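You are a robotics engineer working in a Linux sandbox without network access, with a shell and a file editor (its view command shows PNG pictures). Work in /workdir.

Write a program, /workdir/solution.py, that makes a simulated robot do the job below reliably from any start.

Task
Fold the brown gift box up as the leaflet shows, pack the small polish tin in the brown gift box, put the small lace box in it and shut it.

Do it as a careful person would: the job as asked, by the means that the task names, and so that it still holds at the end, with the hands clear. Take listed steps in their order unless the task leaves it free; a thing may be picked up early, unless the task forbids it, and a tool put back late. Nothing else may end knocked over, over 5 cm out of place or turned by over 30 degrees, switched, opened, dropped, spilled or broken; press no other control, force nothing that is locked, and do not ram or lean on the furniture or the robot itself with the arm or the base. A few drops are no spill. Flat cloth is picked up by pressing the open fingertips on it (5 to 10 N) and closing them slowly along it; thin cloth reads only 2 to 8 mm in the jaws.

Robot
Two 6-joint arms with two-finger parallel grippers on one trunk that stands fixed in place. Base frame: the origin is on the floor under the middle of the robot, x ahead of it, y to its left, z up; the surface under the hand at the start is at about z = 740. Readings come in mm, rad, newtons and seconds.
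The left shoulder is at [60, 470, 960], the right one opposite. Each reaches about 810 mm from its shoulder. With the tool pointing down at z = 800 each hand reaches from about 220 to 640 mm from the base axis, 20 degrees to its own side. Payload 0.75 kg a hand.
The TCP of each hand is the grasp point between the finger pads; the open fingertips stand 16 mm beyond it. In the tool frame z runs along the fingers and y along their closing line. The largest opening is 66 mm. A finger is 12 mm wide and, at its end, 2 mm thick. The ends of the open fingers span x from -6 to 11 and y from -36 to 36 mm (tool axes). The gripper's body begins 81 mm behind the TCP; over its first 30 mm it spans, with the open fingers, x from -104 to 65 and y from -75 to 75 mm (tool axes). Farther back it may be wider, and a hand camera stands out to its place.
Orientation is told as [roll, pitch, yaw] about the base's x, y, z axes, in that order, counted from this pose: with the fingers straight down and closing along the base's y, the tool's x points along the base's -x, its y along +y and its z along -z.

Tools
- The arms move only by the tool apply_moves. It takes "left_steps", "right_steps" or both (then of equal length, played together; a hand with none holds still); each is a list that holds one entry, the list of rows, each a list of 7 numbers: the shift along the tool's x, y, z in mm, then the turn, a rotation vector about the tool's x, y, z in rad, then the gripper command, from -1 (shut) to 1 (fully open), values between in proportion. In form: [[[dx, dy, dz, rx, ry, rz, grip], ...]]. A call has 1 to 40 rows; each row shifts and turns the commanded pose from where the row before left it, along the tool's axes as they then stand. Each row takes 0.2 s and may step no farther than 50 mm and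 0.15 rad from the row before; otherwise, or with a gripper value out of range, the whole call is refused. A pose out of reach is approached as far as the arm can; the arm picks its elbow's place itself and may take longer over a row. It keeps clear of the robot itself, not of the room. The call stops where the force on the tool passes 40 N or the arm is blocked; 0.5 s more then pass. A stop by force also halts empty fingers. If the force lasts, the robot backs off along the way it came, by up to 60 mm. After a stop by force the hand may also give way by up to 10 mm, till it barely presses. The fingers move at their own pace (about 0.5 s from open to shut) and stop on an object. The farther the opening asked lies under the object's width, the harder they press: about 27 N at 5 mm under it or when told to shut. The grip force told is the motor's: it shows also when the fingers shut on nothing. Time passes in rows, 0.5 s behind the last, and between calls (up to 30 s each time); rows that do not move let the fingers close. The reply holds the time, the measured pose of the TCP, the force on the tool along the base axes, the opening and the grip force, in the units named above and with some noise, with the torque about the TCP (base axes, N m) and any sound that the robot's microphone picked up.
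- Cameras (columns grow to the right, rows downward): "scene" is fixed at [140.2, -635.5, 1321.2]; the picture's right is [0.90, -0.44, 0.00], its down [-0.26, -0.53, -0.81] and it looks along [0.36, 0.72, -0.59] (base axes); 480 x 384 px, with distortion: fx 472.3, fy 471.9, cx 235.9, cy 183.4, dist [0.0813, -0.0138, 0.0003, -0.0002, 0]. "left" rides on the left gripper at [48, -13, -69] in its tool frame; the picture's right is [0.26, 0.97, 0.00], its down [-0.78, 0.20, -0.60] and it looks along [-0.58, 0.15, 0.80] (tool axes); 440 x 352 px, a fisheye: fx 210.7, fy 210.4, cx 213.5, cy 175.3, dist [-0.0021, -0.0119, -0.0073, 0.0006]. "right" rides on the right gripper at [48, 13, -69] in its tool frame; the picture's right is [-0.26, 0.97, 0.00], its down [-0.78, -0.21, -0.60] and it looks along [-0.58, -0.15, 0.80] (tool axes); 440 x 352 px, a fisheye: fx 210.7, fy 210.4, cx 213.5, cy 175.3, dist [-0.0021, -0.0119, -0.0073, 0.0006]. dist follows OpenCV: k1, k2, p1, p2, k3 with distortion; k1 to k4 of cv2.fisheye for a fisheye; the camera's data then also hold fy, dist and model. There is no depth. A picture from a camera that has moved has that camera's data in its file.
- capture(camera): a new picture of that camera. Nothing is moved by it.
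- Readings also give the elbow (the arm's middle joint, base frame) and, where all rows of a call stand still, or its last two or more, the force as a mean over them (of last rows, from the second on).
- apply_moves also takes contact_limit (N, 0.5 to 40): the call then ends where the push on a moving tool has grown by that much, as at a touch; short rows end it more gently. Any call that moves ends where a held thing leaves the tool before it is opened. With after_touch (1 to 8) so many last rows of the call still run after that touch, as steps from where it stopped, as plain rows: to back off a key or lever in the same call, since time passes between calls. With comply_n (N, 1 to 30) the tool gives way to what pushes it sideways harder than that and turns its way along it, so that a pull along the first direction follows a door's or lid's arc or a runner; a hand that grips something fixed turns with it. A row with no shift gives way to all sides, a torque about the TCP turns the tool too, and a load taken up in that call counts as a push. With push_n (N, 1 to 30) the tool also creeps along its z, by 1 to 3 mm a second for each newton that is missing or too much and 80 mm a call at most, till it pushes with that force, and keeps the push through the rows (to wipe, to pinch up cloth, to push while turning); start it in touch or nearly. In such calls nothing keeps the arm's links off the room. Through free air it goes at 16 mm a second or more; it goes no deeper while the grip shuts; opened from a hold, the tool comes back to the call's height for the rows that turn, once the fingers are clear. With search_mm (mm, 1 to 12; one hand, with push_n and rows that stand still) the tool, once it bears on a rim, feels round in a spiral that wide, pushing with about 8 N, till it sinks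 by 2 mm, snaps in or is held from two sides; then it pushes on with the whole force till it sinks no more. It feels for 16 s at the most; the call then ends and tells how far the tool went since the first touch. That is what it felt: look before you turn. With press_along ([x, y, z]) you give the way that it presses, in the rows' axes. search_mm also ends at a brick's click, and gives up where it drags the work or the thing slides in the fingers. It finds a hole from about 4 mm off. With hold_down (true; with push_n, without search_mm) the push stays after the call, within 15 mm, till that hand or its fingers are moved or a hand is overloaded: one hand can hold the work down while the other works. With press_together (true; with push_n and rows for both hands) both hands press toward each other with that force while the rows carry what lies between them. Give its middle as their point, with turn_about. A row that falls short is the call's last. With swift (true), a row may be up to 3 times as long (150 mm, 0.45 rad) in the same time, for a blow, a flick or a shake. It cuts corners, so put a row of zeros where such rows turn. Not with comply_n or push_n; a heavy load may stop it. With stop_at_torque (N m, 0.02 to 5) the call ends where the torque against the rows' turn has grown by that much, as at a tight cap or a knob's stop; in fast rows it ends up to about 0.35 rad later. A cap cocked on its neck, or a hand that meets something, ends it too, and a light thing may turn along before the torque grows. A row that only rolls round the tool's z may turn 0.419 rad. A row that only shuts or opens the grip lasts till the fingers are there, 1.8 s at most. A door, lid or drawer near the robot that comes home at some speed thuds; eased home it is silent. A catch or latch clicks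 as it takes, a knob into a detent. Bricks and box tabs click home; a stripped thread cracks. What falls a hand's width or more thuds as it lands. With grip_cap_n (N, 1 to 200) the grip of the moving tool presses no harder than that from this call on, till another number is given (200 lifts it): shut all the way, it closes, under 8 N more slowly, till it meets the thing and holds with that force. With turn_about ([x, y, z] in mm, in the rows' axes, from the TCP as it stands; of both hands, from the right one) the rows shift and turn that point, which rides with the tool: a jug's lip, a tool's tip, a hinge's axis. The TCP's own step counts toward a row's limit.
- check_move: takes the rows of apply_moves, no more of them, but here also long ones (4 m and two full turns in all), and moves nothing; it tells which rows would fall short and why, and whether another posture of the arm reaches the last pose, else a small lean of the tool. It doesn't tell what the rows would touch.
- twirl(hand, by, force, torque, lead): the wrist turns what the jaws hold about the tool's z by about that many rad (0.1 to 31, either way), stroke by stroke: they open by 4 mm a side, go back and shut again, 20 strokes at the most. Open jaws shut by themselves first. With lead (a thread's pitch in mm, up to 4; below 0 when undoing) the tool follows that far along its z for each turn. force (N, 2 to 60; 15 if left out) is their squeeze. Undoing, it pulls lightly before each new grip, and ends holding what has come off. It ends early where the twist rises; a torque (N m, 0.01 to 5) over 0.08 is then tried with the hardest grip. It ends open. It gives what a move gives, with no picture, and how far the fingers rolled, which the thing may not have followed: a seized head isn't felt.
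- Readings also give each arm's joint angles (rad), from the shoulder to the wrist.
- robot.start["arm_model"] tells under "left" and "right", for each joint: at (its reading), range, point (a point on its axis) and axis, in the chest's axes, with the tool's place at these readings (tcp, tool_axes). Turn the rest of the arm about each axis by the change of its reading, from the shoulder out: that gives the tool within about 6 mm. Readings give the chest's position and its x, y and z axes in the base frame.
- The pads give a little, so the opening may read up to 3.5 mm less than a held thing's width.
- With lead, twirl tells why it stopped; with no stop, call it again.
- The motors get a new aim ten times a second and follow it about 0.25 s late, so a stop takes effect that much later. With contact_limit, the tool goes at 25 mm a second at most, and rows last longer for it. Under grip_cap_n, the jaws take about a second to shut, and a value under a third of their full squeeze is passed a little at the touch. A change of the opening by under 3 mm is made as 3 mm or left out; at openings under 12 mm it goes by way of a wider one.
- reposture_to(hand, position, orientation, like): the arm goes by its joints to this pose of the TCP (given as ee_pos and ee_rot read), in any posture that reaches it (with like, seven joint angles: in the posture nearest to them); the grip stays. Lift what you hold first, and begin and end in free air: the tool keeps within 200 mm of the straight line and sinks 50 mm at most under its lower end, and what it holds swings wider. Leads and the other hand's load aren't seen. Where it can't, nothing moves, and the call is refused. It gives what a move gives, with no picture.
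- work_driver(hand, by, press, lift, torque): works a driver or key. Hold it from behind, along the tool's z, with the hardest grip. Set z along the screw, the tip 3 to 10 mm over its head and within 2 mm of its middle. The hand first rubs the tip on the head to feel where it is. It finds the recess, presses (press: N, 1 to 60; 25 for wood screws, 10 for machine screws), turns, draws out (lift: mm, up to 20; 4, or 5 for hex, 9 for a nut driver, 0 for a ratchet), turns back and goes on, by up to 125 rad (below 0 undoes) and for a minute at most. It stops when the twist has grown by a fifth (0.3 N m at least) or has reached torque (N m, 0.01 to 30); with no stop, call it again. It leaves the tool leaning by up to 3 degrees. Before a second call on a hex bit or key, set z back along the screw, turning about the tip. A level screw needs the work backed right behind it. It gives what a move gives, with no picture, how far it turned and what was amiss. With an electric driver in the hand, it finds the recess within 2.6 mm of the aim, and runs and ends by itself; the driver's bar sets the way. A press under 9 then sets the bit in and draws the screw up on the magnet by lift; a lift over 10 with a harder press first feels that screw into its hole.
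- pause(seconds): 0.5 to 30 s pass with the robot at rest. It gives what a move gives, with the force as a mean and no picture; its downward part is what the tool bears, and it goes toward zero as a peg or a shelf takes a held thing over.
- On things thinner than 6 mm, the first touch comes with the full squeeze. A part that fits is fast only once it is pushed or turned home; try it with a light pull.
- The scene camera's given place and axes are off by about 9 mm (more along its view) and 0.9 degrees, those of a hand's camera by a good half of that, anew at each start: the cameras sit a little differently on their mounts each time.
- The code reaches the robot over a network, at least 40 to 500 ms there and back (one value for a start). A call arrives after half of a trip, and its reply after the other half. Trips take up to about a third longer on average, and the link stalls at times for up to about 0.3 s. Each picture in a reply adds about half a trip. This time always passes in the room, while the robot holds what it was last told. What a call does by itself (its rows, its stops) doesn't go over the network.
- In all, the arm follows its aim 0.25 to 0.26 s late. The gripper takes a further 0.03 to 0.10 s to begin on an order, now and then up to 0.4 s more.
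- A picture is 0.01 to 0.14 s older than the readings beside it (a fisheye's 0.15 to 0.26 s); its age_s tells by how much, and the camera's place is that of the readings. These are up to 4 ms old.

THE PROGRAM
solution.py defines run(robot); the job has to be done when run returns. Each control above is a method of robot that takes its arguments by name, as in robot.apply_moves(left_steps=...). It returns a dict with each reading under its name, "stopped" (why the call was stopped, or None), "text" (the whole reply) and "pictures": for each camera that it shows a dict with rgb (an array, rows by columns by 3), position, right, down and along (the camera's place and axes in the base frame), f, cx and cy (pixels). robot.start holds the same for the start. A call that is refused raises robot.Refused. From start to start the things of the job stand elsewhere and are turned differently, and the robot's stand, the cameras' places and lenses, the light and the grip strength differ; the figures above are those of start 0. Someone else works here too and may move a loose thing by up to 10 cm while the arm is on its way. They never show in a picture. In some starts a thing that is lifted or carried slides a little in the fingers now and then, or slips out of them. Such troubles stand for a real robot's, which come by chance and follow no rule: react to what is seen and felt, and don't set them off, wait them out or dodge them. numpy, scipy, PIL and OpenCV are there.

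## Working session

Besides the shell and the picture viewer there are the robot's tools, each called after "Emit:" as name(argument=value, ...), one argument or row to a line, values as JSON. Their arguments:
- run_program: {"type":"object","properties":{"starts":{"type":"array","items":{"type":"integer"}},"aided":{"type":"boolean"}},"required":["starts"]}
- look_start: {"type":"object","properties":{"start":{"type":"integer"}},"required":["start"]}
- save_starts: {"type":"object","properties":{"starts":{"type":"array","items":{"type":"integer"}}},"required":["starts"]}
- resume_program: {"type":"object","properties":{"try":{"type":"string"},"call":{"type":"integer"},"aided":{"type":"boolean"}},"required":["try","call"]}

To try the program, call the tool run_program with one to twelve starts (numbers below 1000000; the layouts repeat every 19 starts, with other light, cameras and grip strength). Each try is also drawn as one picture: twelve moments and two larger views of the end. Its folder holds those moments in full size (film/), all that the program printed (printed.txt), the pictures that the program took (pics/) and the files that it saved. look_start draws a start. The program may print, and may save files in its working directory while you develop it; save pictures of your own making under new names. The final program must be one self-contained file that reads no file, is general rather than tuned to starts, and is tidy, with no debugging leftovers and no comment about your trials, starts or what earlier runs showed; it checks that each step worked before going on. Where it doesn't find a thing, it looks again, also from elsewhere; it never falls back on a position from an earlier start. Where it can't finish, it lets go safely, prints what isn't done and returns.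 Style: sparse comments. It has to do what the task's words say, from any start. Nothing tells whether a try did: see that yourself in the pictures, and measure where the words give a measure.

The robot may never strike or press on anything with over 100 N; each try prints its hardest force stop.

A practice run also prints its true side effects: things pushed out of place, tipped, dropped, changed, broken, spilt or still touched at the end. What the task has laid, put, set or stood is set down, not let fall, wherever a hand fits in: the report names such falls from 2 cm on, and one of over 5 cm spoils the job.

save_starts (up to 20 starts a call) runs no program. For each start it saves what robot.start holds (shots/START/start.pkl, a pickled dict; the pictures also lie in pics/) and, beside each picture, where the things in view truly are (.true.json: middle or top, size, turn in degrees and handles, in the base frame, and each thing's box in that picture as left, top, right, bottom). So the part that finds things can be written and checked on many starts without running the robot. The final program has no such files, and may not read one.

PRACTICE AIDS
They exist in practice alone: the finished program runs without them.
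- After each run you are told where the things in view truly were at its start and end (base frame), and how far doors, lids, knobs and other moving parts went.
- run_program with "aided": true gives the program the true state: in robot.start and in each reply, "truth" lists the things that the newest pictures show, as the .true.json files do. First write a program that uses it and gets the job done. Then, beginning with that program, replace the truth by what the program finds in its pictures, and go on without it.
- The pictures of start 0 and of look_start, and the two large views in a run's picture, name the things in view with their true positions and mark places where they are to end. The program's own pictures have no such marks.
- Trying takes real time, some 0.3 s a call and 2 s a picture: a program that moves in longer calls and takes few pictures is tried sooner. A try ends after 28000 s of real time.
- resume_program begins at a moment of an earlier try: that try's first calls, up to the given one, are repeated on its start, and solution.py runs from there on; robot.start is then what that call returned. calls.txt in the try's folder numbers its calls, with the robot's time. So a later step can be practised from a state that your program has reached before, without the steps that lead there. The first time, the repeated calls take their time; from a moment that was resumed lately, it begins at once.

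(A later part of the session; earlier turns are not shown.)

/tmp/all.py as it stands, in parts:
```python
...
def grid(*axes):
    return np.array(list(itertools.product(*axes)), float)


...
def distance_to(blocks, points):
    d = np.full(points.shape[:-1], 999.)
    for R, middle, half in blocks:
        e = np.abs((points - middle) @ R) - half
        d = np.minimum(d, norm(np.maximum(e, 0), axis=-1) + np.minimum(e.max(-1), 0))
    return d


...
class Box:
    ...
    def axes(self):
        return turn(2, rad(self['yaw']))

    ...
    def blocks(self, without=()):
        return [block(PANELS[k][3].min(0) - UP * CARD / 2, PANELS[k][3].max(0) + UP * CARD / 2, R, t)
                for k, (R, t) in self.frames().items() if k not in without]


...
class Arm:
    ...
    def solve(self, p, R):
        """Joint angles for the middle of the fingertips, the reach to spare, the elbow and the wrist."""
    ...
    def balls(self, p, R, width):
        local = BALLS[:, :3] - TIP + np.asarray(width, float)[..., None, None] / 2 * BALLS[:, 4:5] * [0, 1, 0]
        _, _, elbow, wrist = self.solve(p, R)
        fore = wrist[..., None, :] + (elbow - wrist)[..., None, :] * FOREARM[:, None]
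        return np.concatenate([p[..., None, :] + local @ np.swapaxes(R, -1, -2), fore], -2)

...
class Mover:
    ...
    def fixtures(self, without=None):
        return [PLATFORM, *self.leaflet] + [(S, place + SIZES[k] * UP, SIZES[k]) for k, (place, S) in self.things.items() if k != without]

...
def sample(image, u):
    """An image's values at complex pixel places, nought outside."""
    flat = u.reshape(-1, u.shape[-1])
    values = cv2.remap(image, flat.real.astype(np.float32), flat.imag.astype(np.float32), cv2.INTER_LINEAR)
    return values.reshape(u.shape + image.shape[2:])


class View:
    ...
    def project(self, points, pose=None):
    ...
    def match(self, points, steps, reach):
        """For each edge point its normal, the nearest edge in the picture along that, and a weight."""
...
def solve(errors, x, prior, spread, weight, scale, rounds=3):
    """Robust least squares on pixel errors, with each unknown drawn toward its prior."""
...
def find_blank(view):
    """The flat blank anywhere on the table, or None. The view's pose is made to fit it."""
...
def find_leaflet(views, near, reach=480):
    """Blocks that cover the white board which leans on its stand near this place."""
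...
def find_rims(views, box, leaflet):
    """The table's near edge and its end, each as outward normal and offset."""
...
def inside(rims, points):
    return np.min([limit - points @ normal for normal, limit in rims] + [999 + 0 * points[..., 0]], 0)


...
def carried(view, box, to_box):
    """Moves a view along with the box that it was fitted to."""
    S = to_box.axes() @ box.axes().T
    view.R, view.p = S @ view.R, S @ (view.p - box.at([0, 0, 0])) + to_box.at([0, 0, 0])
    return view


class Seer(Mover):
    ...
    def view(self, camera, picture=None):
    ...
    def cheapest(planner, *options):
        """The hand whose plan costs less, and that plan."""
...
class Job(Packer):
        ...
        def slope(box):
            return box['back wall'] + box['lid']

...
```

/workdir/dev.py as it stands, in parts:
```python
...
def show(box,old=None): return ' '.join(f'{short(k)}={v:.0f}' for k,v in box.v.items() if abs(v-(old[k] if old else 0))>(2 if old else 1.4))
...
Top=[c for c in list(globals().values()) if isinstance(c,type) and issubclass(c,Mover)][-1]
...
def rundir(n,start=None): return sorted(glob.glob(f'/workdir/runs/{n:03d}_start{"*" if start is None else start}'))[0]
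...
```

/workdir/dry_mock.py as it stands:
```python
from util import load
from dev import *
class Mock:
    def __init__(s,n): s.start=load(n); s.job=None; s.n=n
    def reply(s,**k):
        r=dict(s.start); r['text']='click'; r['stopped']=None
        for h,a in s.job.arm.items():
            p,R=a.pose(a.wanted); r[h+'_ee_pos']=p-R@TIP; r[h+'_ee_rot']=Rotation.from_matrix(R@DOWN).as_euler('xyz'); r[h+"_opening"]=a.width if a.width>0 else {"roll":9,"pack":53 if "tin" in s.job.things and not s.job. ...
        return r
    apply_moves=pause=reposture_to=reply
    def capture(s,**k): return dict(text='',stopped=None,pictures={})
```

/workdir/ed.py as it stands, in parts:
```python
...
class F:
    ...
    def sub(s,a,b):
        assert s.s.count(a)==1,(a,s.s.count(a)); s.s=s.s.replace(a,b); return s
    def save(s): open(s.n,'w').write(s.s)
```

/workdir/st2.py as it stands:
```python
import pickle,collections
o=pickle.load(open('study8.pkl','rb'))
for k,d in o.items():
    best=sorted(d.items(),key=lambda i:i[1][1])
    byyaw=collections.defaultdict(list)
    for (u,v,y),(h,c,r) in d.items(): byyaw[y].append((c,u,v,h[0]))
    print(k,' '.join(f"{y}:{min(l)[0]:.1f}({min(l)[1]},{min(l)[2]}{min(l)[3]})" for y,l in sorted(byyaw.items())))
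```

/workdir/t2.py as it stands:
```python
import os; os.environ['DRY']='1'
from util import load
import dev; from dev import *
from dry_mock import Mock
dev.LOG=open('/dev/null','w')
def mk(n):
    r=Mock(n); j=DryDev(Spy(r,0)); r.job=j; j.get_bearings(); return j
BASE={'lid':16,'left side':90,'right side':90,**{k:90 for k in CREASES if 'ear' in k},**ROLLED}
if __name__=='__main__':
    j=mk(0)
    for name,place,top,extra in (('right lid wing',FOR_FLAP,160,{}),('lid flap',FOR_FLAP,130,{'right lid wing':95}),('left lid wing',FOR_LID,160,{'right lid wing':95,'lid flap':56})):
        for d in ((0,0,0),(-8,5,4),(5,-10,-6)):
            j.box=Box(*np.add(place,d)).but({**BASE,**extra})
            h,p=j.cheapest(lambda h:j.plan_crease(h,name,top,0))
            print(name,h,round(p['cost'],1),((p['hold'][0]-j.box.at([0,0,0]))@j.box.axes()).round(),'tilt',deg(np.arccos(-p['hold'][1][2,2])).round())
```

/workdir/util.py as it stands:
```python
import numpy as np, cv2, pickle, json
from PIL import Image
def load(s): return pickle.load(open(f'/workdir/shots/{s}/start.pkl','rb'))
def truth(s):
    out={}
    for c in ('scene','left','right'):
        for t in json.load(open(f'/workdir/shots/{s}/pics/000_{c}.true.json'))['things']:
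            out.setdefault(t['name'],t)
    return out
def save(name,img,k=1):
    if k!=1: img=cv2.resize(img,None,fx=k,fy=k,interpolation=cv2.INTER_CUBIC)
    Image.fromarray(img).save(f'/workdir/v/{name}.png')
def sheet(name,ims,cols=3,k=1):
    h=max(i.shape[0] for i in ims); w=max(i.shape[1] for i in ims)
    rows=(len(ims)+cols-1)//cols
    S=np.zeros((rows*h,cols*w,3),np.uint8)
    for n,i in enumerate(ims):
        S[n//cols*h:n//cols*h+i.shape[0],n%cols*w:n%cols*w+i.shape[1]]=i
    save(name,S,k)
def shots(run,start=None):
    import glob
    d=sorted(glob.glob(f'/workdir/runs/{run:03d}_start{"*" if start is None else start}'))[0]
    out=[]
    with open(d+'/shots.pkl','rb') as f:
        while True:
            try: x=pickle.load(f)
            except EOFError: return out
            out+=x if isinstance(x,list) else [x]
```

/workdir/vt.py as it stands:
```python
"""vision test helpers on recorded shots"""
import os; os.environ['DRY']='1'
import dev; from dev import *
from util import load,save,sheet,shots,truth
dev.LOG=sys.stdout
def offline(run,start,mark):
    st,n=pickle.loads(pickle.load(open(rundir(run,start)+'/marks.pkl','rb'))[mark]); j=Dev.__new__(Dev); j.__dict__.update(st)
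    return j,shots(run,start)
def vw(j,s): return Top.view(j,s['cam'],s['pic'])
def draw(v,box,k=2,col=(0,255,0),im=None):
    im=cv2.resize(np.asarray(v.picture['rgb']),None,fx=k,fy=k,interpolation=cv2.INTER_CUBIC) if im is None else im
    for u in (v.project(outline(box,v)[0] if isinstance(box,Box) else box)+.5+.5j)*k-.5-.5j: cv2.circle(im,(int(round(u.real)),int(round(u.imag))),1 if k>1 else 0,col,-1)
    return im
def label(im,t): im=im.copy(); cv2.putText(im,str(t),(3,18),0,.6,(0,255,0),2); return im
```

```bash
cd /workdir && cat > t_shut.py <<'E'
from t2 import *
j=mk(0); j.things={}
S={**BASE,'right lid wing':100,'left lid wing':100,'lid flap':55}
for bw,lid in ((28,8),(30,10),(33,10),(36,10),(38,12),(40,14)):
    o=[]
    for place in (FOR_LID,(418,62,146),(430,60,145),(415,40,150)):
        j.box=Box(*place).but({**S,'back wall':bw,'lid':lid})
        try: h,p=j.cheapest(j.plan_shut); o.append(f"{h} {p['cost']:.1f}")
        except Blocked as e: o.append('--')
    print(bw,lid,o)
j.box=Box(*FOR_LID).but({**S,'back wall':36,'lid':12}); h,p=j.cheapest(j.plan_shut)
for w in p['way']:
    b=j.arm[h].balls(w[0],w[1],w[2]); print((j.box.axes().T@(w[0]-j.box.at([0,0,0]))).round(),'w',round(w[2]),'tilt',deg(np.arccos(-w[1][2,2])).round(),'low',(b[:,2]-RADII-TABLE).min().round(), 'spare',j.arm[h].solve(w[0],w[1])[1].round())
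E
python3 t_shut.py
```

```text
28 8 ['--', '--', '--', '--']
30 10 ['--', '--', '--', '--']
33 10 ['--', '--', '--', '--']
36 10 ['right 4.7', 'right 4.4', 'right 4.5', 'right 4.1']
38 12 ['right 3.5', 'right 3.2', 'right 3.3', 'right 2.9']
40 14 ['right 2.9', 'right 2.7', 'right 2.8', 'right 2.3']
[ -0. 220.  74.] w 67 tilt 61.0 low 42.0 spare 148.0
[ -0. 170.  34.] w 67 tilt 61.0 low 2.0 spare 138.0
[ -0. 157.  48.] w 67 tilt 61.0 low 17.0 spare 146.0
[ -0. 137.  63.] w 67 tilt 61.0 low 31.0 spare 127.0
[ -0. 115.  72.] w 67 tilt 59.0 low 42.0 spare 93.0
[-0. 93. 77.] w 67 tilt 55.0 low 48.0 spare 49.0
[-0. 71. 76.] w 67 tilt 50.0 low 50.0 spare 23.0
[-0. 54. 70.] w 67 tilt 45.0 low 46.0 spare 20.0
[-0. 45. 60.] w 67 tilt 41.0 low 38.0 spare 34.0
[-0. 43. 57.] w 66 tilt 37.0 low 38.0 spare 55.0
[-0. 42. 54.] w 65 tilt 33.0 low 38.0 spare 88.0
[-0. 41. 51.] w 64 tilt 28.0 low 39.0 spare 82.0
```

```bash
cd /workdir && cat ed.py util.py | cut -c1-200; ls runs/064_start16; tail -5 runs/064_start16/calls.txt | cut -c1-600; python3 - <<'E'
from ed import F
f=F('e_fold'); f.sub("            widths.append(norm(across))\n","            widths.append(norm(across) - np.interp(slope, (35, 70), (26, 0)))\n"); f.save()
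E
python3 t_shut.py
```

```text
"""edit helpers"""
class F:
    def __init__(s,n): s.n='/workdir/src/'+n.removesuffix('.py')+'.py' if '/' not in n else n; s.s=open(s.n).read()
    def rep(s,a,b,new):
        i=s.s.index(a); j=s.s.index(b,i) if b else len(s.s); s.s=s.s[:i]+new+s.s[j:]; return s
    def sub(s,a,b):
        assert s.s.count(a)==1,(a,s.s.count(a)); s.s=s.s.replace(a,b); return s
    def save(s): open(s.n,'w').write(s.s)
import numpy as np, cv2, pickle, json
from PIL import Image
def load(s): return pickle.load(open(f'/workdir/shots/{s}/start.pkl','rb'))
def truth(s):
    out={}
    for c in ('scene','left','right'):
        for t in json.load(open(f'/workdir/shots/{s}/pics/000_{c}.true.json'))['things']:
            out.setdefault(t['name'],t)
    return out
def save(name,img,k=1):
    if k!=1: img=cv2.resize(img,None,fx=k,fy=k,interpolation=cv2.INTER_CUBIC)
    Image.fromarray(img).save(f'/workdir/v/{name}.png')
def sheet(name,ims,cols=3,k=1):
    h=max(i.shape[0] for i in ims); w=max(i.shape[1] for i in ims)
    rows=(len(ims)+cols-1)//cols
    S=np.zeros((rows*h,cols*w,3),np.uint8)
    for n,i in enumerate(ims):
        S[n//cols*h:n//cols*h+i.shape[0],n%cols*w:n%cols*w+i.shape[1]]=i
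    save(name,S,k)
def shots(run,start=None):
    import glob
    d=sorted(glob.glob(f'/workdir/runs/{run:03d}_start{"*" if start is None else start}'))[0]
    out=[]
    with open(d+'/shots.pkl','rb') as f:
        while True:
            try: x=pickle.load(f)
            except EOFError: return out
            out+=x if isinstance(x,list) else [x]
calls.txt
film
film.png
log.txt
pics
printed.txt
shots.pkl
solution.py
start.pkl
26 85.7 s apply_moves
27 85.9 s capture
28 94.6 s apply_moves
29 94.8 s capture
30 99.8 s apply_moves
28 8 ['right 3.5', 'right 3.3', 'right 3.3', 'right 2.9']
30 10 ['right 2.9', 'right 2.6', 'right 2.7', 'right 2.3']
33 10 ['right 2.6', 'right 2.3', 'right 2.4', 'right 2.0']
36 10 ['right 2.4', 'right 2.2', 'right 2.2', 'right 1.9']
38 12 ['right 2.4', 'right 2.2', 'right 2.2', 'right 1.9']
40 14 ['right 2.4', 'right 2.2', 'right 2.3', 'right 1.9']
[ -0. 214.  84.] w 43 tilt 61.0 low 63.0 spare 155.0
[ -0. 164.  44.] w 43 tilt 61.0 low 23.0 spare 143.0
[ -0. 154.  54.] w 55 tilt 61.0 low 27.0 spare 144.0
[ -0. 137.  63.] w 67 tilt 61.0 low 31.0 spare 127.0
[ -0. 115.  72.] w 67 tilt 59.0 low 42.0 spare 93.0
[-0. 93. 77.] w 67 tilt 55.0 low 48.0 spare 49.0
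[-0. 71. 76.] w 67 tilt 50.0 low 50.0 spare 23.0
[-0. 54. 70.] w 67 tilt 45.0 low 46.0 spare 20.0
[-0. 45. 60.] w 67 tilt 41.0 low 38.0 spare 34.0
[-0. 43. 57.] w 66 tilt 37.0 low 38.0 spare 55.0
[-0. 42. 54.] w 65 tilt 33.0 low 38.0 spare 88.0
[-0. 41. 51.] w 64 tilt 28.0 low 39.0 spare 82.0
```

View /workdir/runs/064_start16/film.png

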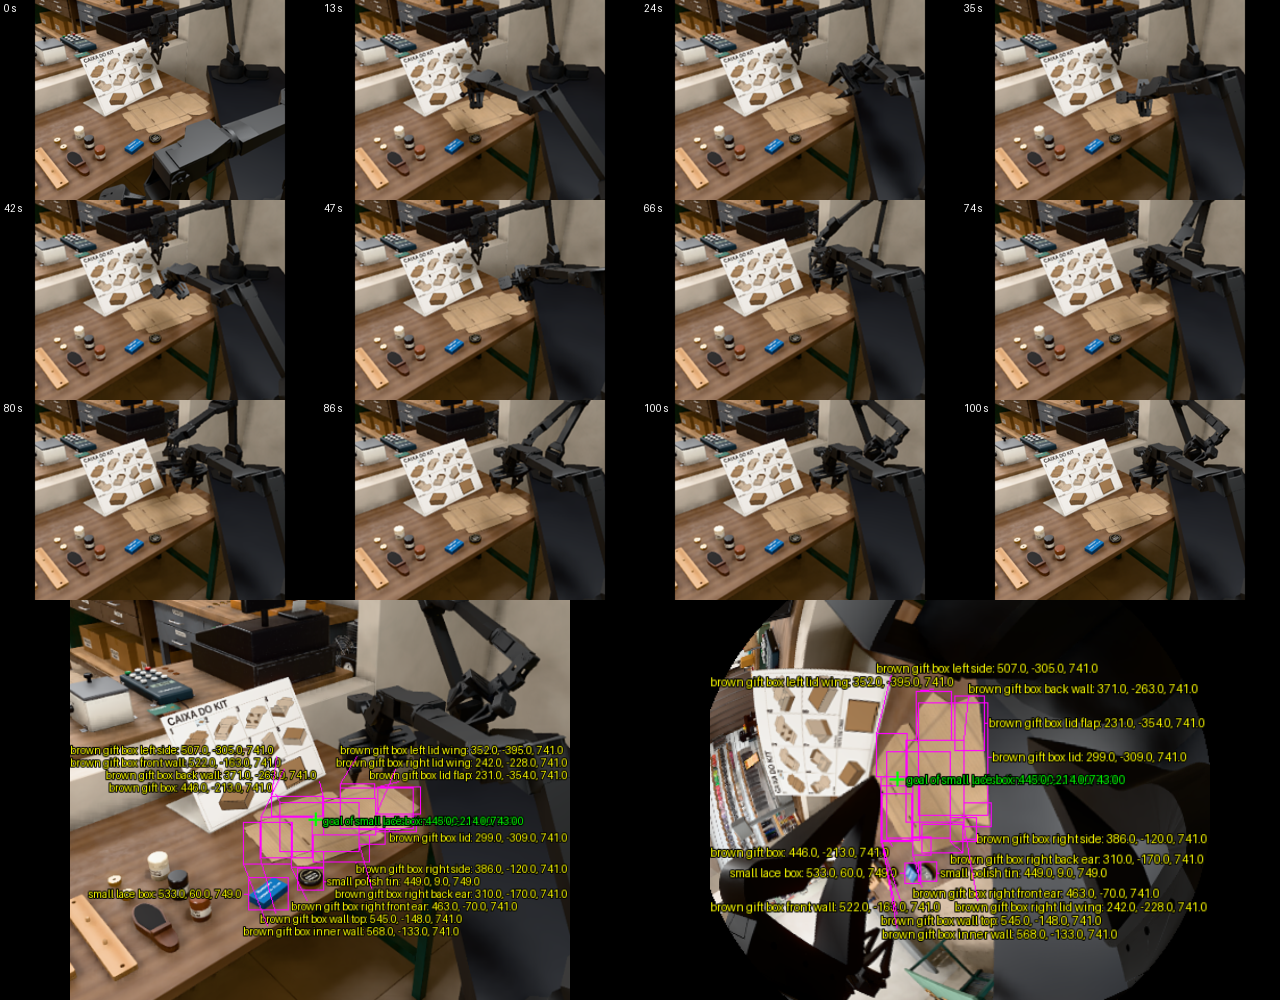

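```bash
cd /workdir
cat > t_16.py <<'E'
from vt import *
from dry_mock import Mock
import types
st=pickle.load(open(rundir(64,16)+'/start.pkl','rb'))
j=Top.__new__(Top); Top.__init__(j,types.SimpleNamespace(start=st))
S=shots(64,16); print([s['cam'][0] for s in S])
j.box=Box(446,-213,123); views=[]
for s in S:
    v=Top.view(j,s['cam'],s['pic']); b=find_blank(v)
    if b and s['cam']!='scene': views.append(carried(v,b,j.box))
    print(s['cam'],b and show(b), [ (h,deg(q).round()) for h,q in s['q'].items()])
L=find_leaflet(views,j.box.at([0,0,0])); print(L[0][1],deg(np.arctan2(L[0][0][1,0],L[0][0][0,0])))
print(find_rims(views,j.box,L))
for n in (8,16):
    T=truth(n); print({k:(v['centre'],v.get('yaw')) for k,v in T.items() if 'gift box ' not in k})
j,S=offline(64,8,'raising the lid'); print(j.rims,j.leaflet[0][1],deg(np.arctan2(j.leaflet[0][0][1,0],j.leaflet[0][0][0,0])))
E
python3 t_16.py; python3 st2.py
```

```text
['l', 'l', 'l', 'l', 'l', 'l', 'l', 'l', 'r', 'r', 'r', 'r', 'r']
left x=470 y=-210 yaw=120 [('left', array([  48.,   50.,   47.,   28.,   57., -136.])), ('right', array([-16.,  13.,  90.,   0.,  78., -16.]))]
left x=440 y=-235 yaw=126 [('left', array([ 69.,  37.,  74., -30.,  34., -76.])), ('right', array([-16.,  13.,  90.,  -0.,  78., -16.]))]
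left x=455 y=-240 yaw=120 [('left', array([ 80.,  46.,  51., -38.,  67., -51.])), ('right', array([-16.,  13.,  91.,   0.,  78., -16.]))]
left x=460 y=-225 yaw=132 [('left', array([ 61.,  38.,  54.,   3.,  67., -26.])), ('right', array([-16.,  13.,  91.,   0.,  78., -16.]))]
left x=450 y=-215 yaw=126 [('left', array([56., 32., 88., 56., 27., 18.])), ('right', array([-16.,  13.,  91.,   0.,  78., -16.]))]
left x=460 y=-215 yaw=132 [('left', array([57., 48., 49., 26., 53., 85.])), ('right', array([-16.,  13.,  91.,  -0.,  78., -16.]))]
left x=460 y=-230 yaw=126 [('left', array([69., 25., 87.,  2., 26., 88.])), ('right', array([-16.,  13.,  91.,  -0.,  78., -16.]))]
left x=460 y=-230 yaw=120 [('left', array([ 79.,  46.,  52., -23.,  53., 108.])), ('right', array([-16.,  13.,  91.,  -0.,  78., -16.]))]
right x=445 y=-230 yaw=126 [('left', array([63., 33., 59.,  0., 65.,  0.])), ('right', array([   4.,   -5.,  138.,  -56.,   44., -155.]))]
right x=460 y=-175 yaw=138 [('left', array([63., 33., 60.,  0., 65.,  0.])), ('right', array([ -59.,  -15.,  142.,   36.,   28., -142.]))]
right x=465 y=-200 yaw=126 [('left', array([63., 33., 60.,  0., 65.,  0.])), ('right', array([ -38.,   12.,  102.,   -4.,   60., -105.]))]
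right x=480 y=-200 yaw=132 [('left', array([63., 33., 60.,  0., 65.,  0.])), ('right', array([-36., -32., 153., -23.,  22., -64.]))]
right x=430 y=-185 yaw=132 [('left', array([63., 33., 60.,  0., 65.,  0.])), ('right', array([-84.,  -8., 135.,  46.,  69.,  -7.]))]
[ 643. -386.  746.] -129.00000000000003
[(array([-0.7, -0.7,  0. ]), np.float64(179.24411998353438)), (array([-0.7,  0.7,  0. ]), np.float64(-257.98336880193483))]
{'brown gift box': ([418.0, -239.0, 741.0], 143.0), 'small polish tin': ([519.0, 4.0, 749.0], -115.0), 'small lace box': ([620.0, -72.0, 749.0], -119.0), 'leaflet': ([550.0, -515.0, 873.0], -138.0)}
{'brown gift box': ([446.0, -213.0, 741.0], 123.0), 'small polish tin': ([449.0, 9.0, 749.0], -134.0), 'small lace box': ([533.0, 60.0, 749.0], -125.0), 'leaflet': ([646.0, -382.0, 873.0], -130.0)}
[(array([-0.7,  0.7,  0. ]), np.float64(-303.7204156803675)), (array([-0.7, -0.7,  0. ]), np.float64(224.94362727402876))] [ 554. -514.  746.] -138.00000000000003
lift 0:0.8(200,110l) 15:0.8(200,150l) 30:0.7(250,150l) 45:0.7(250,150l) 60:0.8(300,150l) 75:1.1(350,150l) 90:1.4(350,150r) 105:1.1(350,110r) 120:0.9(350,72r) 135:1.4(350,72r) 150:1.0(350,72r) 165:1.1(350,72r) 180:1.5(350,72r) 195:2.8(350,72r) 255:5.5(150,72r) 300:5.2(200,72l) 315:2.7(150,72l) 330:1.6(150,72l) 345:1.2(200,110l)
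ls 0:2.0(300,110l) 15:3.1(300,150r) 30:2.9(250,150r) 60:2.5(350,150r) 75:2.4(350,150r) 90:1.8(350,110r) 105:2.0(300,110r) 120:1.9(300,72r) 135:2.1(250,72r) 150:2.4(200,72r) 225:4.4(200,72l) 240:1.9(200,72l) 255:1.3(200,72l) 270:1.2(200,72l) 285:1.3(250,72l) 300:1.6(300,110l) 315:1.9(200,110l) 330:1.6(250,110l) 345:1.8(300,110l)
rs 0:8.0(150,110r) 60:3.6(250,150l) 75:2.9(250,150l) 90:1.6(300,110l) 105:1.6(300,110l) 120:1.8(300,72l) 135:1.4(200,110l) 150:1.3(250,72l) 165:1.4(250,72l) 180:1.4(300,72l) 195:2.1(300,72l) 210:4.2(350,72l) 285:1.9(300,72r) 300:2.2(250,72r) 315:2.4(200,72r) 330:2.7(150,72r) 345:4.6(150,110r)
rfe 0:1.0(200,110r) 15:2.1(150,150r) 30:2.3(150,150r) 45:2.6(150,150r) 120:4.3(300,72l) 135:1.9(300,72l) 150:1.6(350,72l) 165:1.5(300,72l) 195:2.8(300,72l) 285:4.5(200,72r) 300:1.3(300,72r) 315:1.2(250,72r) 330:1.1(250,72r) 345:1.5(200,110r)
lbe 105:5.2(300,110r) 120:1.5(300,72r) 135:1.3(250,72r) 150:1.0(200,72r) 165:1.0(200,72r) 180:0.9(200,72r) 195:0.9(200,72r) 210:0.9(150,72r) 225:1.0(150,72r) 240:1.5(150,72r) 255:1.8(150,110r) 270:2.4(150,72r) 285:4.5(150,110r) 300:4.3(300,72l) 315:1.9(300,72l) 330:1.5(350,72l) 345:4.2(350,110l)
lfe 0:1.5(250,110r) 15:1.5(300,150r) 30:1.6(300,150r) 45:1.7(300,150r) 60:1.7(250,150r) 75:1.7(250,150r) 90:1.8(250,110r) 105:2.4(250,110r) 150:4.9(200,72r) 165:3.9(150,72r) 180:4.5(150,72r) 240:3.0(300,72l) 255:1.9(250,72l) 270:1.8(250,72l) 285:2.1(250,72l) 300:1.8(250,72r) 315:1.3(250,72r) 330:1.2(250,72r) 345:1.7(250,150r)
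rbe 120:2.6(300,72r) 135:1.2(250,72r) 150:0.9(250,72r) 165:3.7(200,72r) 180:1.2(300,150r) 195:0.9(250,72r) 210:0.9(250,110r) 225:1.0(300,110r) 240:1.0(250,110r) 255:1.1(200,110r) 270:1.2(200,110r) 285:1.5(200,72r) 300:2.4(200,72r) 315:3.8(200,72r)
fw 0:3.1(250,110r) 15:5.5(350,150r) 30:4.2(350,150r) 60:9.7(250,150r) 120:5.0(300,72l) 135:1.9(200,110l) 150:1.5(250,72l) 165:1.3(200,72l) 180:1.2(250,72l) 195:1.2(250,72l) 210:1.5(250,110l) 225:1.4(200,110l) 240:1.4(250,110l) 255:1.4(250,110l) 270:1.8(250,150l) 285:2.1(250,150l) 300:2.9(300,72r) 315:2.8(350,72r) 330:1.6(350,72r) 345:3.4(350,110r)
roll 135:6.2(250,72l) 150:5.7(200,72l) 165:7.8(150,72l) 180:6.9(200,72l) 210:14.2(300,72r) 240:4.8(300,72l) 255:3.0(300,72l) 270:5.1(300,72l) 285:3.0(350,72r) 300:4.1(350,72r) 315:3.5(250,72r) 330:3.2(250,72r) 345:7.3(300,110r)
rlw 15:6.4(150,150l) 30:1.8(150,150l) 45:1.1(150,150l) 60:1.1(200,150l) 75:1.1(300,150l) 90:0.8(350,110l) 105:1.5(350,110l) 120:2.2(300,150l) 135:1.9(350,110l) 150:2.7(350,72l) 285:5.0(150,72r) 300:3.3(150,72r) 315:3.4(150,72r) 330:5.4(150,72r)
lf 0:1.4(150,110l) 15:1.3(200,150l) 30:1.3(250,150l) 45:1.6(250,150l) 60:0.8(300,150l) 75:1.1(350,150l) 90:1.6(350,190l) 105:2.8(350,190l) 120:3.0(350,72r) 135:3.0(350,72r) 150:7.2(350,72r) 315:2.2(150,72l) 330:1.6(150,72l) 345:1.5(150,110l)
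llw 0:1.7(200,150l) 15:1.8(250,150r) 30:1.7(350,150r) 45:2.0(300,150r) 60:1.8(300,150r) 75:1.7(350,150r) 90:1.5(350,110r) 105:2.0(350,110r) 120:2.1(350,72r) 135:3.4(350,72r) 150:8.1(350,72r) 285:2.9(150,72l) 300:2.1(150,72l) 315:2.5(150,150l) 330:1.5(150,72l) 345:1.4(150,110l)
back 0:0.9(200,110l) 15:0.9(250,150l) 30:1.2(250,150l) 45:1.7(250,150l) 60:2.1(300,150l) 75:3.5(300,190l) 90:6.7(350,150l) 120:4.2(350,72r) 135:2.6(300,72r) 150:2.1(350,72r) 165:1.8(350,72r) 180:1.8(350,72r) 195:3.3(350,72r) 210:6.2(350,72r) 315:3.2(150,72l) 330:1.2(150,72l) 345:1.2(200,110l)
shut 0:2.2(300,110l) 150:2.9(250,72r) 165:0.6(250,72r) 180:0.4(250,72r) 195:0.8(300,72r) 210:3.9(350,72r) 330:2.6(250,72l) 345:2.8(300,110l)
```

```bash
cd /workdir && cat > t_map.py <<'E'
from vt import *
def load_views(run,start):
    j,S=offline(run,start,'raising the lid'); n=pickle.loads(pickle.load(open(rundir(run,start)+'/marks.pkl','rb'))['raising the lid'])[1]
    return j,[vw(j,s) for s in S if s['n']<=n and s['cam']!='scene']
if __name__=='__main__':
    ims=[]
    for run,start in ((64,8),(64,45),(63,49)):
        j,V=load_views(run,start)
        P=grid(range(100,1000,4),range(-750,750,4),[TABLE]).reshape(225,375,3)
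        C=np.array([np.where((sample(v.clear,v.project(P))>.9)[...,None]&(norm(P-v.p,axis=-1)<700)[...,None],sample(v.rgb,v.project(P)),np.nan) for v in V[:16]])
        M=np.nan_to_num(np.nanmedian(C,0)); n=(~np.isnan(C[...,0])).sum(0)
        ims+=[np.uint8(M)[::-1,::-1],np.uint8(np.dstack([n*15]*3))[::-1,::-1]]
    sheet('a',ims,2,1.6)
E
python3 t_map.py 2>&1 | grep -v Warn
```

```text
  M=np.nan_to_num(np.nanmedian(C,0)); n=(~np.isnan(C[...,0])).sum(0)
```

View /workdir/v/a.png

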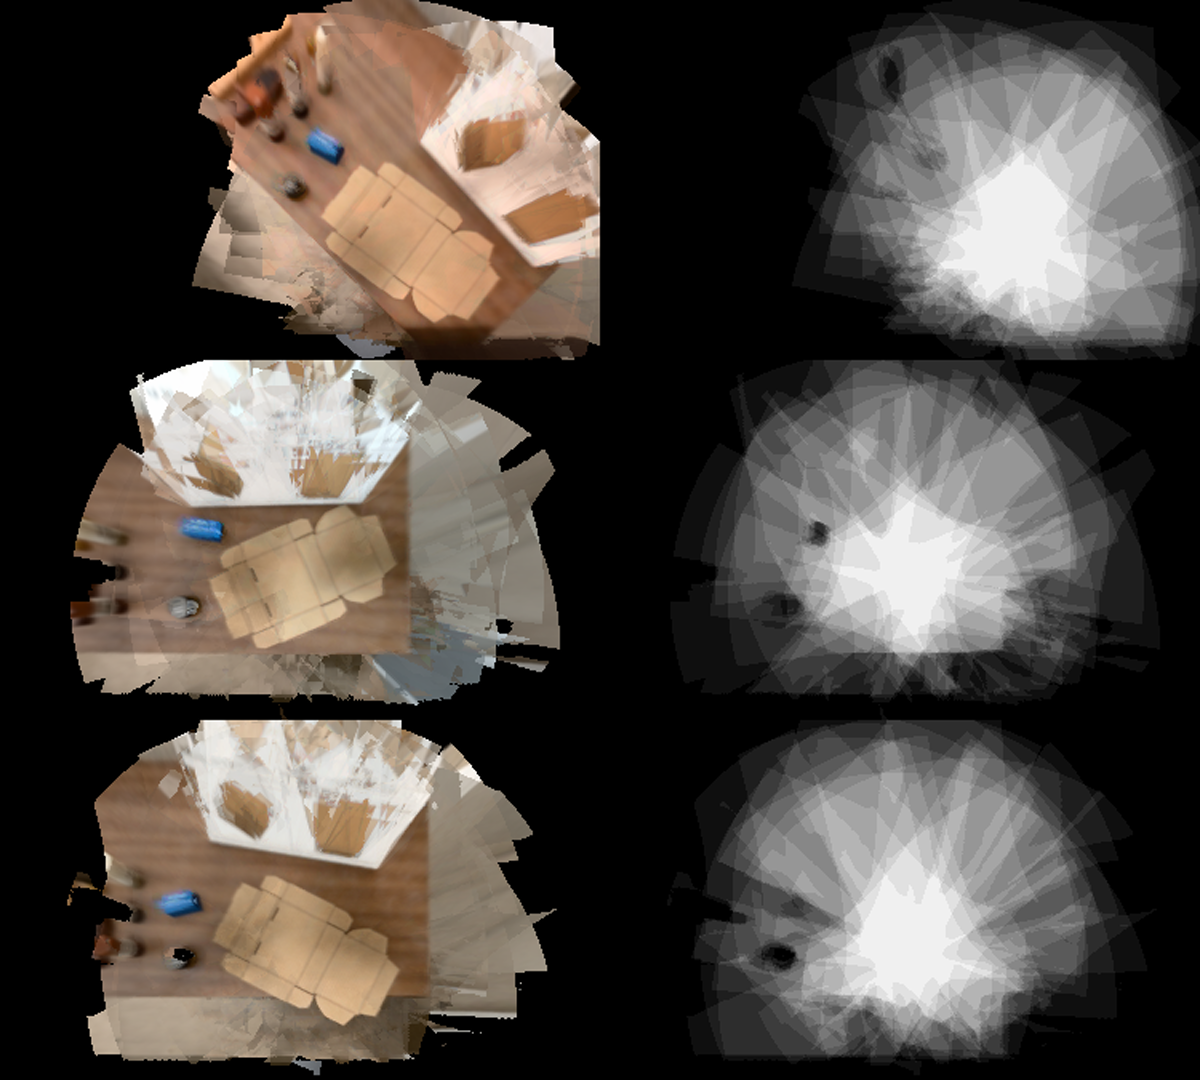

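```bash
cd /workdir && cat > t_map2.py <<'E'
from t_map import *
def find_clutter(views, known, rims):
    """Blocks that cover whatever else stands on the table: the places that look unlike the bare top around them."""
    colours = []
    for view in views:
        u = view.project(FLOOR_PLAN)
        seen = (sample(np.float32(~view.robot), u) > .99) & (norm(FLOOR_PLAN - view.p, axis=-1) < 750)
        colours.append(np.ma.masked_where(np.dstack([~seen] * 3), np.log(sample(view.rgb, u) + 30)))
    top = (inside(rims, FLOOR_PLAN) > 15) & (distance_to(known, FLOOR_PLAN) > 22)
    colours = np.ma.stack([c - np.ma.median(c[top], 0) for c in colours])
    plan = np.ma.median(colours, 0)
    odd = (abs(plan.mean(-1)) > .38) | (plan.std(-1) > .1)
    odd = cv2.morphologyEx(np.uint8(odd.filled(False) & top), cv2.MORPH_OPEN, np.ones((3, 3)))
    return odd,plan,top
if __name__=='__main__':
    ims=[]
    L=[(int(d[-20:].split('/')[-1][:3]),int(d.split('start')[-1])) for d in sorted(glob.glob('runs/06[234]_*')) if os.path.exists(d+'/marks.pkl')]
    for run,start in L[int(sys.argv[1])::2][:12]:
        j,V=load_views(run,start)
        known=j.box.blocks()+j.fixtures()
        odd,plan,top=find_clutter(V[:16],known,j.rims)
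        im=np.uint8(np.clip(plan.filled(-1)*150+128,0,255))*np.where(top,1,.5)[...,None]; im=np.uint8(im)
        im[(odd-cv2.erode(odd,np.ones((3,3))))>0]=(0,255,0)
        ims.append(label(im[::-1,::-1][20:,:260].copy(),start))
    sheet('a',ims,3,1.5)
E
python3 t_map2.py 0 2>&1 | tail -5
```

```text
(no output)
```

View /workdir/v/a.png

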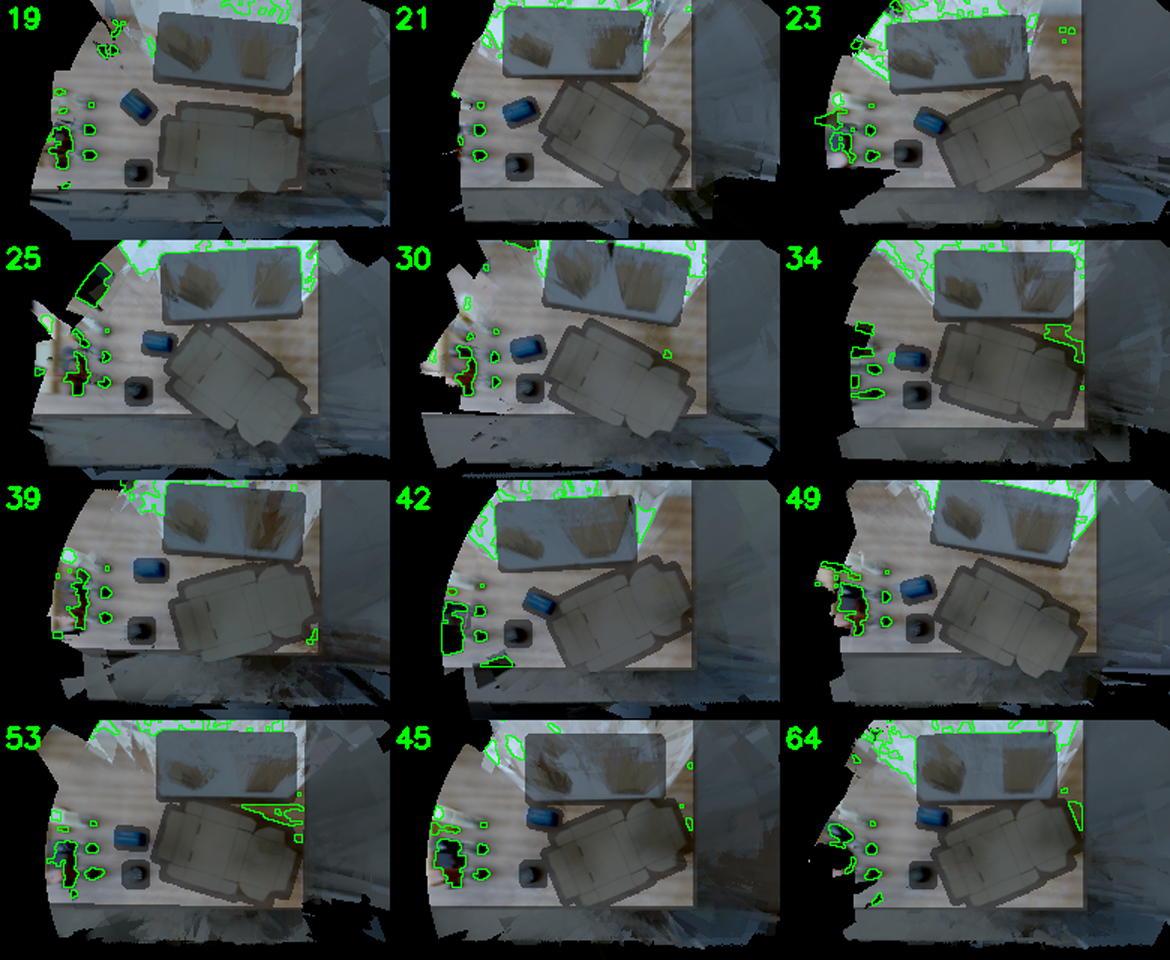

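```bash
cd /workdir && cp -r src old/src_run64 && python3 - <<'E'
import re,glob,collections,numpy as np
C=collections.defaultdict(list)
for f in glob.glob('runs/06[234]_*/log.txt'):
    for l in open(f):
        m=re.match(r'\d+ ((?:fold|rais|roll|shut|press|tin|lace)[a-z ]*?) (left|right) ([\d.]+) ',l)
        if m: C[m[1]].append((float(m[3]),m[2][0]))
for k,v in C.items(): print(k,np.percentile([c for c,_ in v],[0,50,90,100]).round(1),collections.Counter(h for _,h in v))
from util import truth
for n in range(19):
    T=truth(n); print(n,[(np.round(T[k]['centre'][:2]).astype(int).tolist(),T[k].get('yaw')) for k in ('brown gift box','small polish tin','small lace box') if k in T])
E
grep -h -A2 " table " runs/064_*/log.txt | cut -c1-120
```

```text
raising the lid [0.6 1.  1.2 1.8] Counter({'r': 42})
folding the left side [1.7 1.9 2.2 2.7] Counter({'r': 23})
folding the right side [1.6 1.7 1.7 1.9] Counter({'l': 23})
folding the right front ear [1.1 1.1 1.3 1.4] Counter({'l': 23})
folding the left back ear [0.8 1.  1.1 1.1] Counter({'r': 23})
folding the left front ear [0.7 1.  1.1 1.2] Counter({'l': 23})
folding the right back ear [1.  1.5 2.1 2.9] Counter({'r': 23})
folding the front wall [1.2 1.3 1.4 1.6] Counter({'l': 23})
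rolling the inner wall over [2.3 2.8 3.  4.8] Counter({'l': 23})
folding the right lid wing [2.2 2.5 2.6 2.6] Counter({'r': 22, 'l': 5})
folding the lid flap [1.7 1.8 2.  2.1] Counter({'r': 22})
folding the left lid wing [1.3 1.6 1.7 3.4] Counter({'r': 31})
raising the back wall [0.7 2.  2.9 3.5] Counter({'l': 16, 'r': 16})
tin [1.5 1.7 1.9 1.9] Counter({'l': 20})
lace box [1.5 2.7 3.3 4.1] Counter({'l': 26})
shutting the box [2.5 3.3 4.7 5.2] Counter({'r': 18})
0 [([395, 29], 175.0), ([316, 283], -86.0), ([538, 285], -131.0)]
1 [([440, -14], -165.0), ([387, 274], -74.0), ([590, 243], -89.0)]
2 [([456, 42], 150.0), ([344, 313], -52.0), ([524, 301], -67.0)]
3 [([388, 60], -166.0), ([363, 293], -92.0), ([485, 304], -83.0)]
4 [([420, 23], -155.0), ([380, 321], -64.0), ([484, 240], -116.0)]
5 [([435, 24], -176.0), ([440, 277], -92.0), ([554, 217], -96.0)]
6 [([440, 1], 143.0), ([395, 284], -99.0), ([555, 215], -98.0)]
7 [([437, 40], -157.0), ([378, 273], -73.0), ([566, 232], -99.0)]
8 [([418, -239], 143.0), ([519, 4], -115.0), ([620, -72], -119.0)]
9 [([385, 43], -169.0), ([360, 317], -43.0), ([488, 260], -112.0)]
10 [([430, 29], -166.0), ([361, 319], -104.0), ([478, 315], -120.0)]
11 [([445, 28], 153.0), ([405, 280], -75.0), ([537, 282], -76.0)]
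12 [([385, 47], -164.0), ([379, 316], -85.0), ([499, 287], -61.0)]
13 [([486, 26], -179.0), ([333, 327], -91.0), ([501, 317], -102.0)]
14 [([400, 22], 156.0), ([379, 288], -45.0), ([524, 310], -80.0)]
15 [([468, 44], 164.0), ([379, 289], -85.0), ([497, 310], -95.0)]
16 [([446, -213], 123.0), ([449, 9], -134.0), ([533, 60], -125.0)]
17 [([373, 41], 172.0), ([352, 292], -102.0), ([564, 259], -104.0)]
18 [([473, 57], -172.0), ([339, 291], -99.0), ([448, 306], -81.0)]
54 table -1.9 Le[ 3 -6 -1] | 
55 touch [-0.5  8.6  0.8] Le[ 3 -6 -1] Re[0 9 1] | 
56 top Le[ 4 -8 -1] Re[ 6 -7 -9] | lid=15
--
53 table 0.5 Le[ 2 -3  0] | 
54 touch [-0.5  0.7  1.4] Le[ 2 -4  0] | 
55 top Le[ 3 -4  0] | lid=53 lf=4
--
50 table -0.8 Le[ 2 -5 -2] Re[4 0 0] | 
51 touch [-0.3 -1.2  1.1] Le[ 2 -5 -2] | 
52 top Le[ 2 -7 -2] Re[ 6 -9 -8] | lid=4
--
65 table -10.9 Le[ 2 -5 -2] Re[  6   0 -10] | 
66 touch [ 3.5 -4.5 -4.5] Le[ 2 -5 -2] Re[ 3 -4 -5] | 
67 top Le[ 2 -6 -2] Re[ 5 -7 -7] | lid=55 lf=3
--
85 table 0.2 Le[ 3 -3 -2] | 
86 touch [-1.1 -0.7  1.1] Le[ 3 -3 -2] | 
87 top Le[ 4 -4 -2] Re[ 3  0 -6] | y=50 lid=4
--
101 table -7.8 Le[ 5 -1 -1] Re[ 3  6 -7] | 
102 touch [ 0.1 -1.  -2.3] Le[ 5 -2 -1] | 
103 top Le[ 5 -3 -1] Re[ 2  0 -6] | y=53 lid=52 lf=3
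--
    raise Blocked('there is no place on the table where the arms could do it')
dev.Blocked: there is no place on the table where the arms could do it
```

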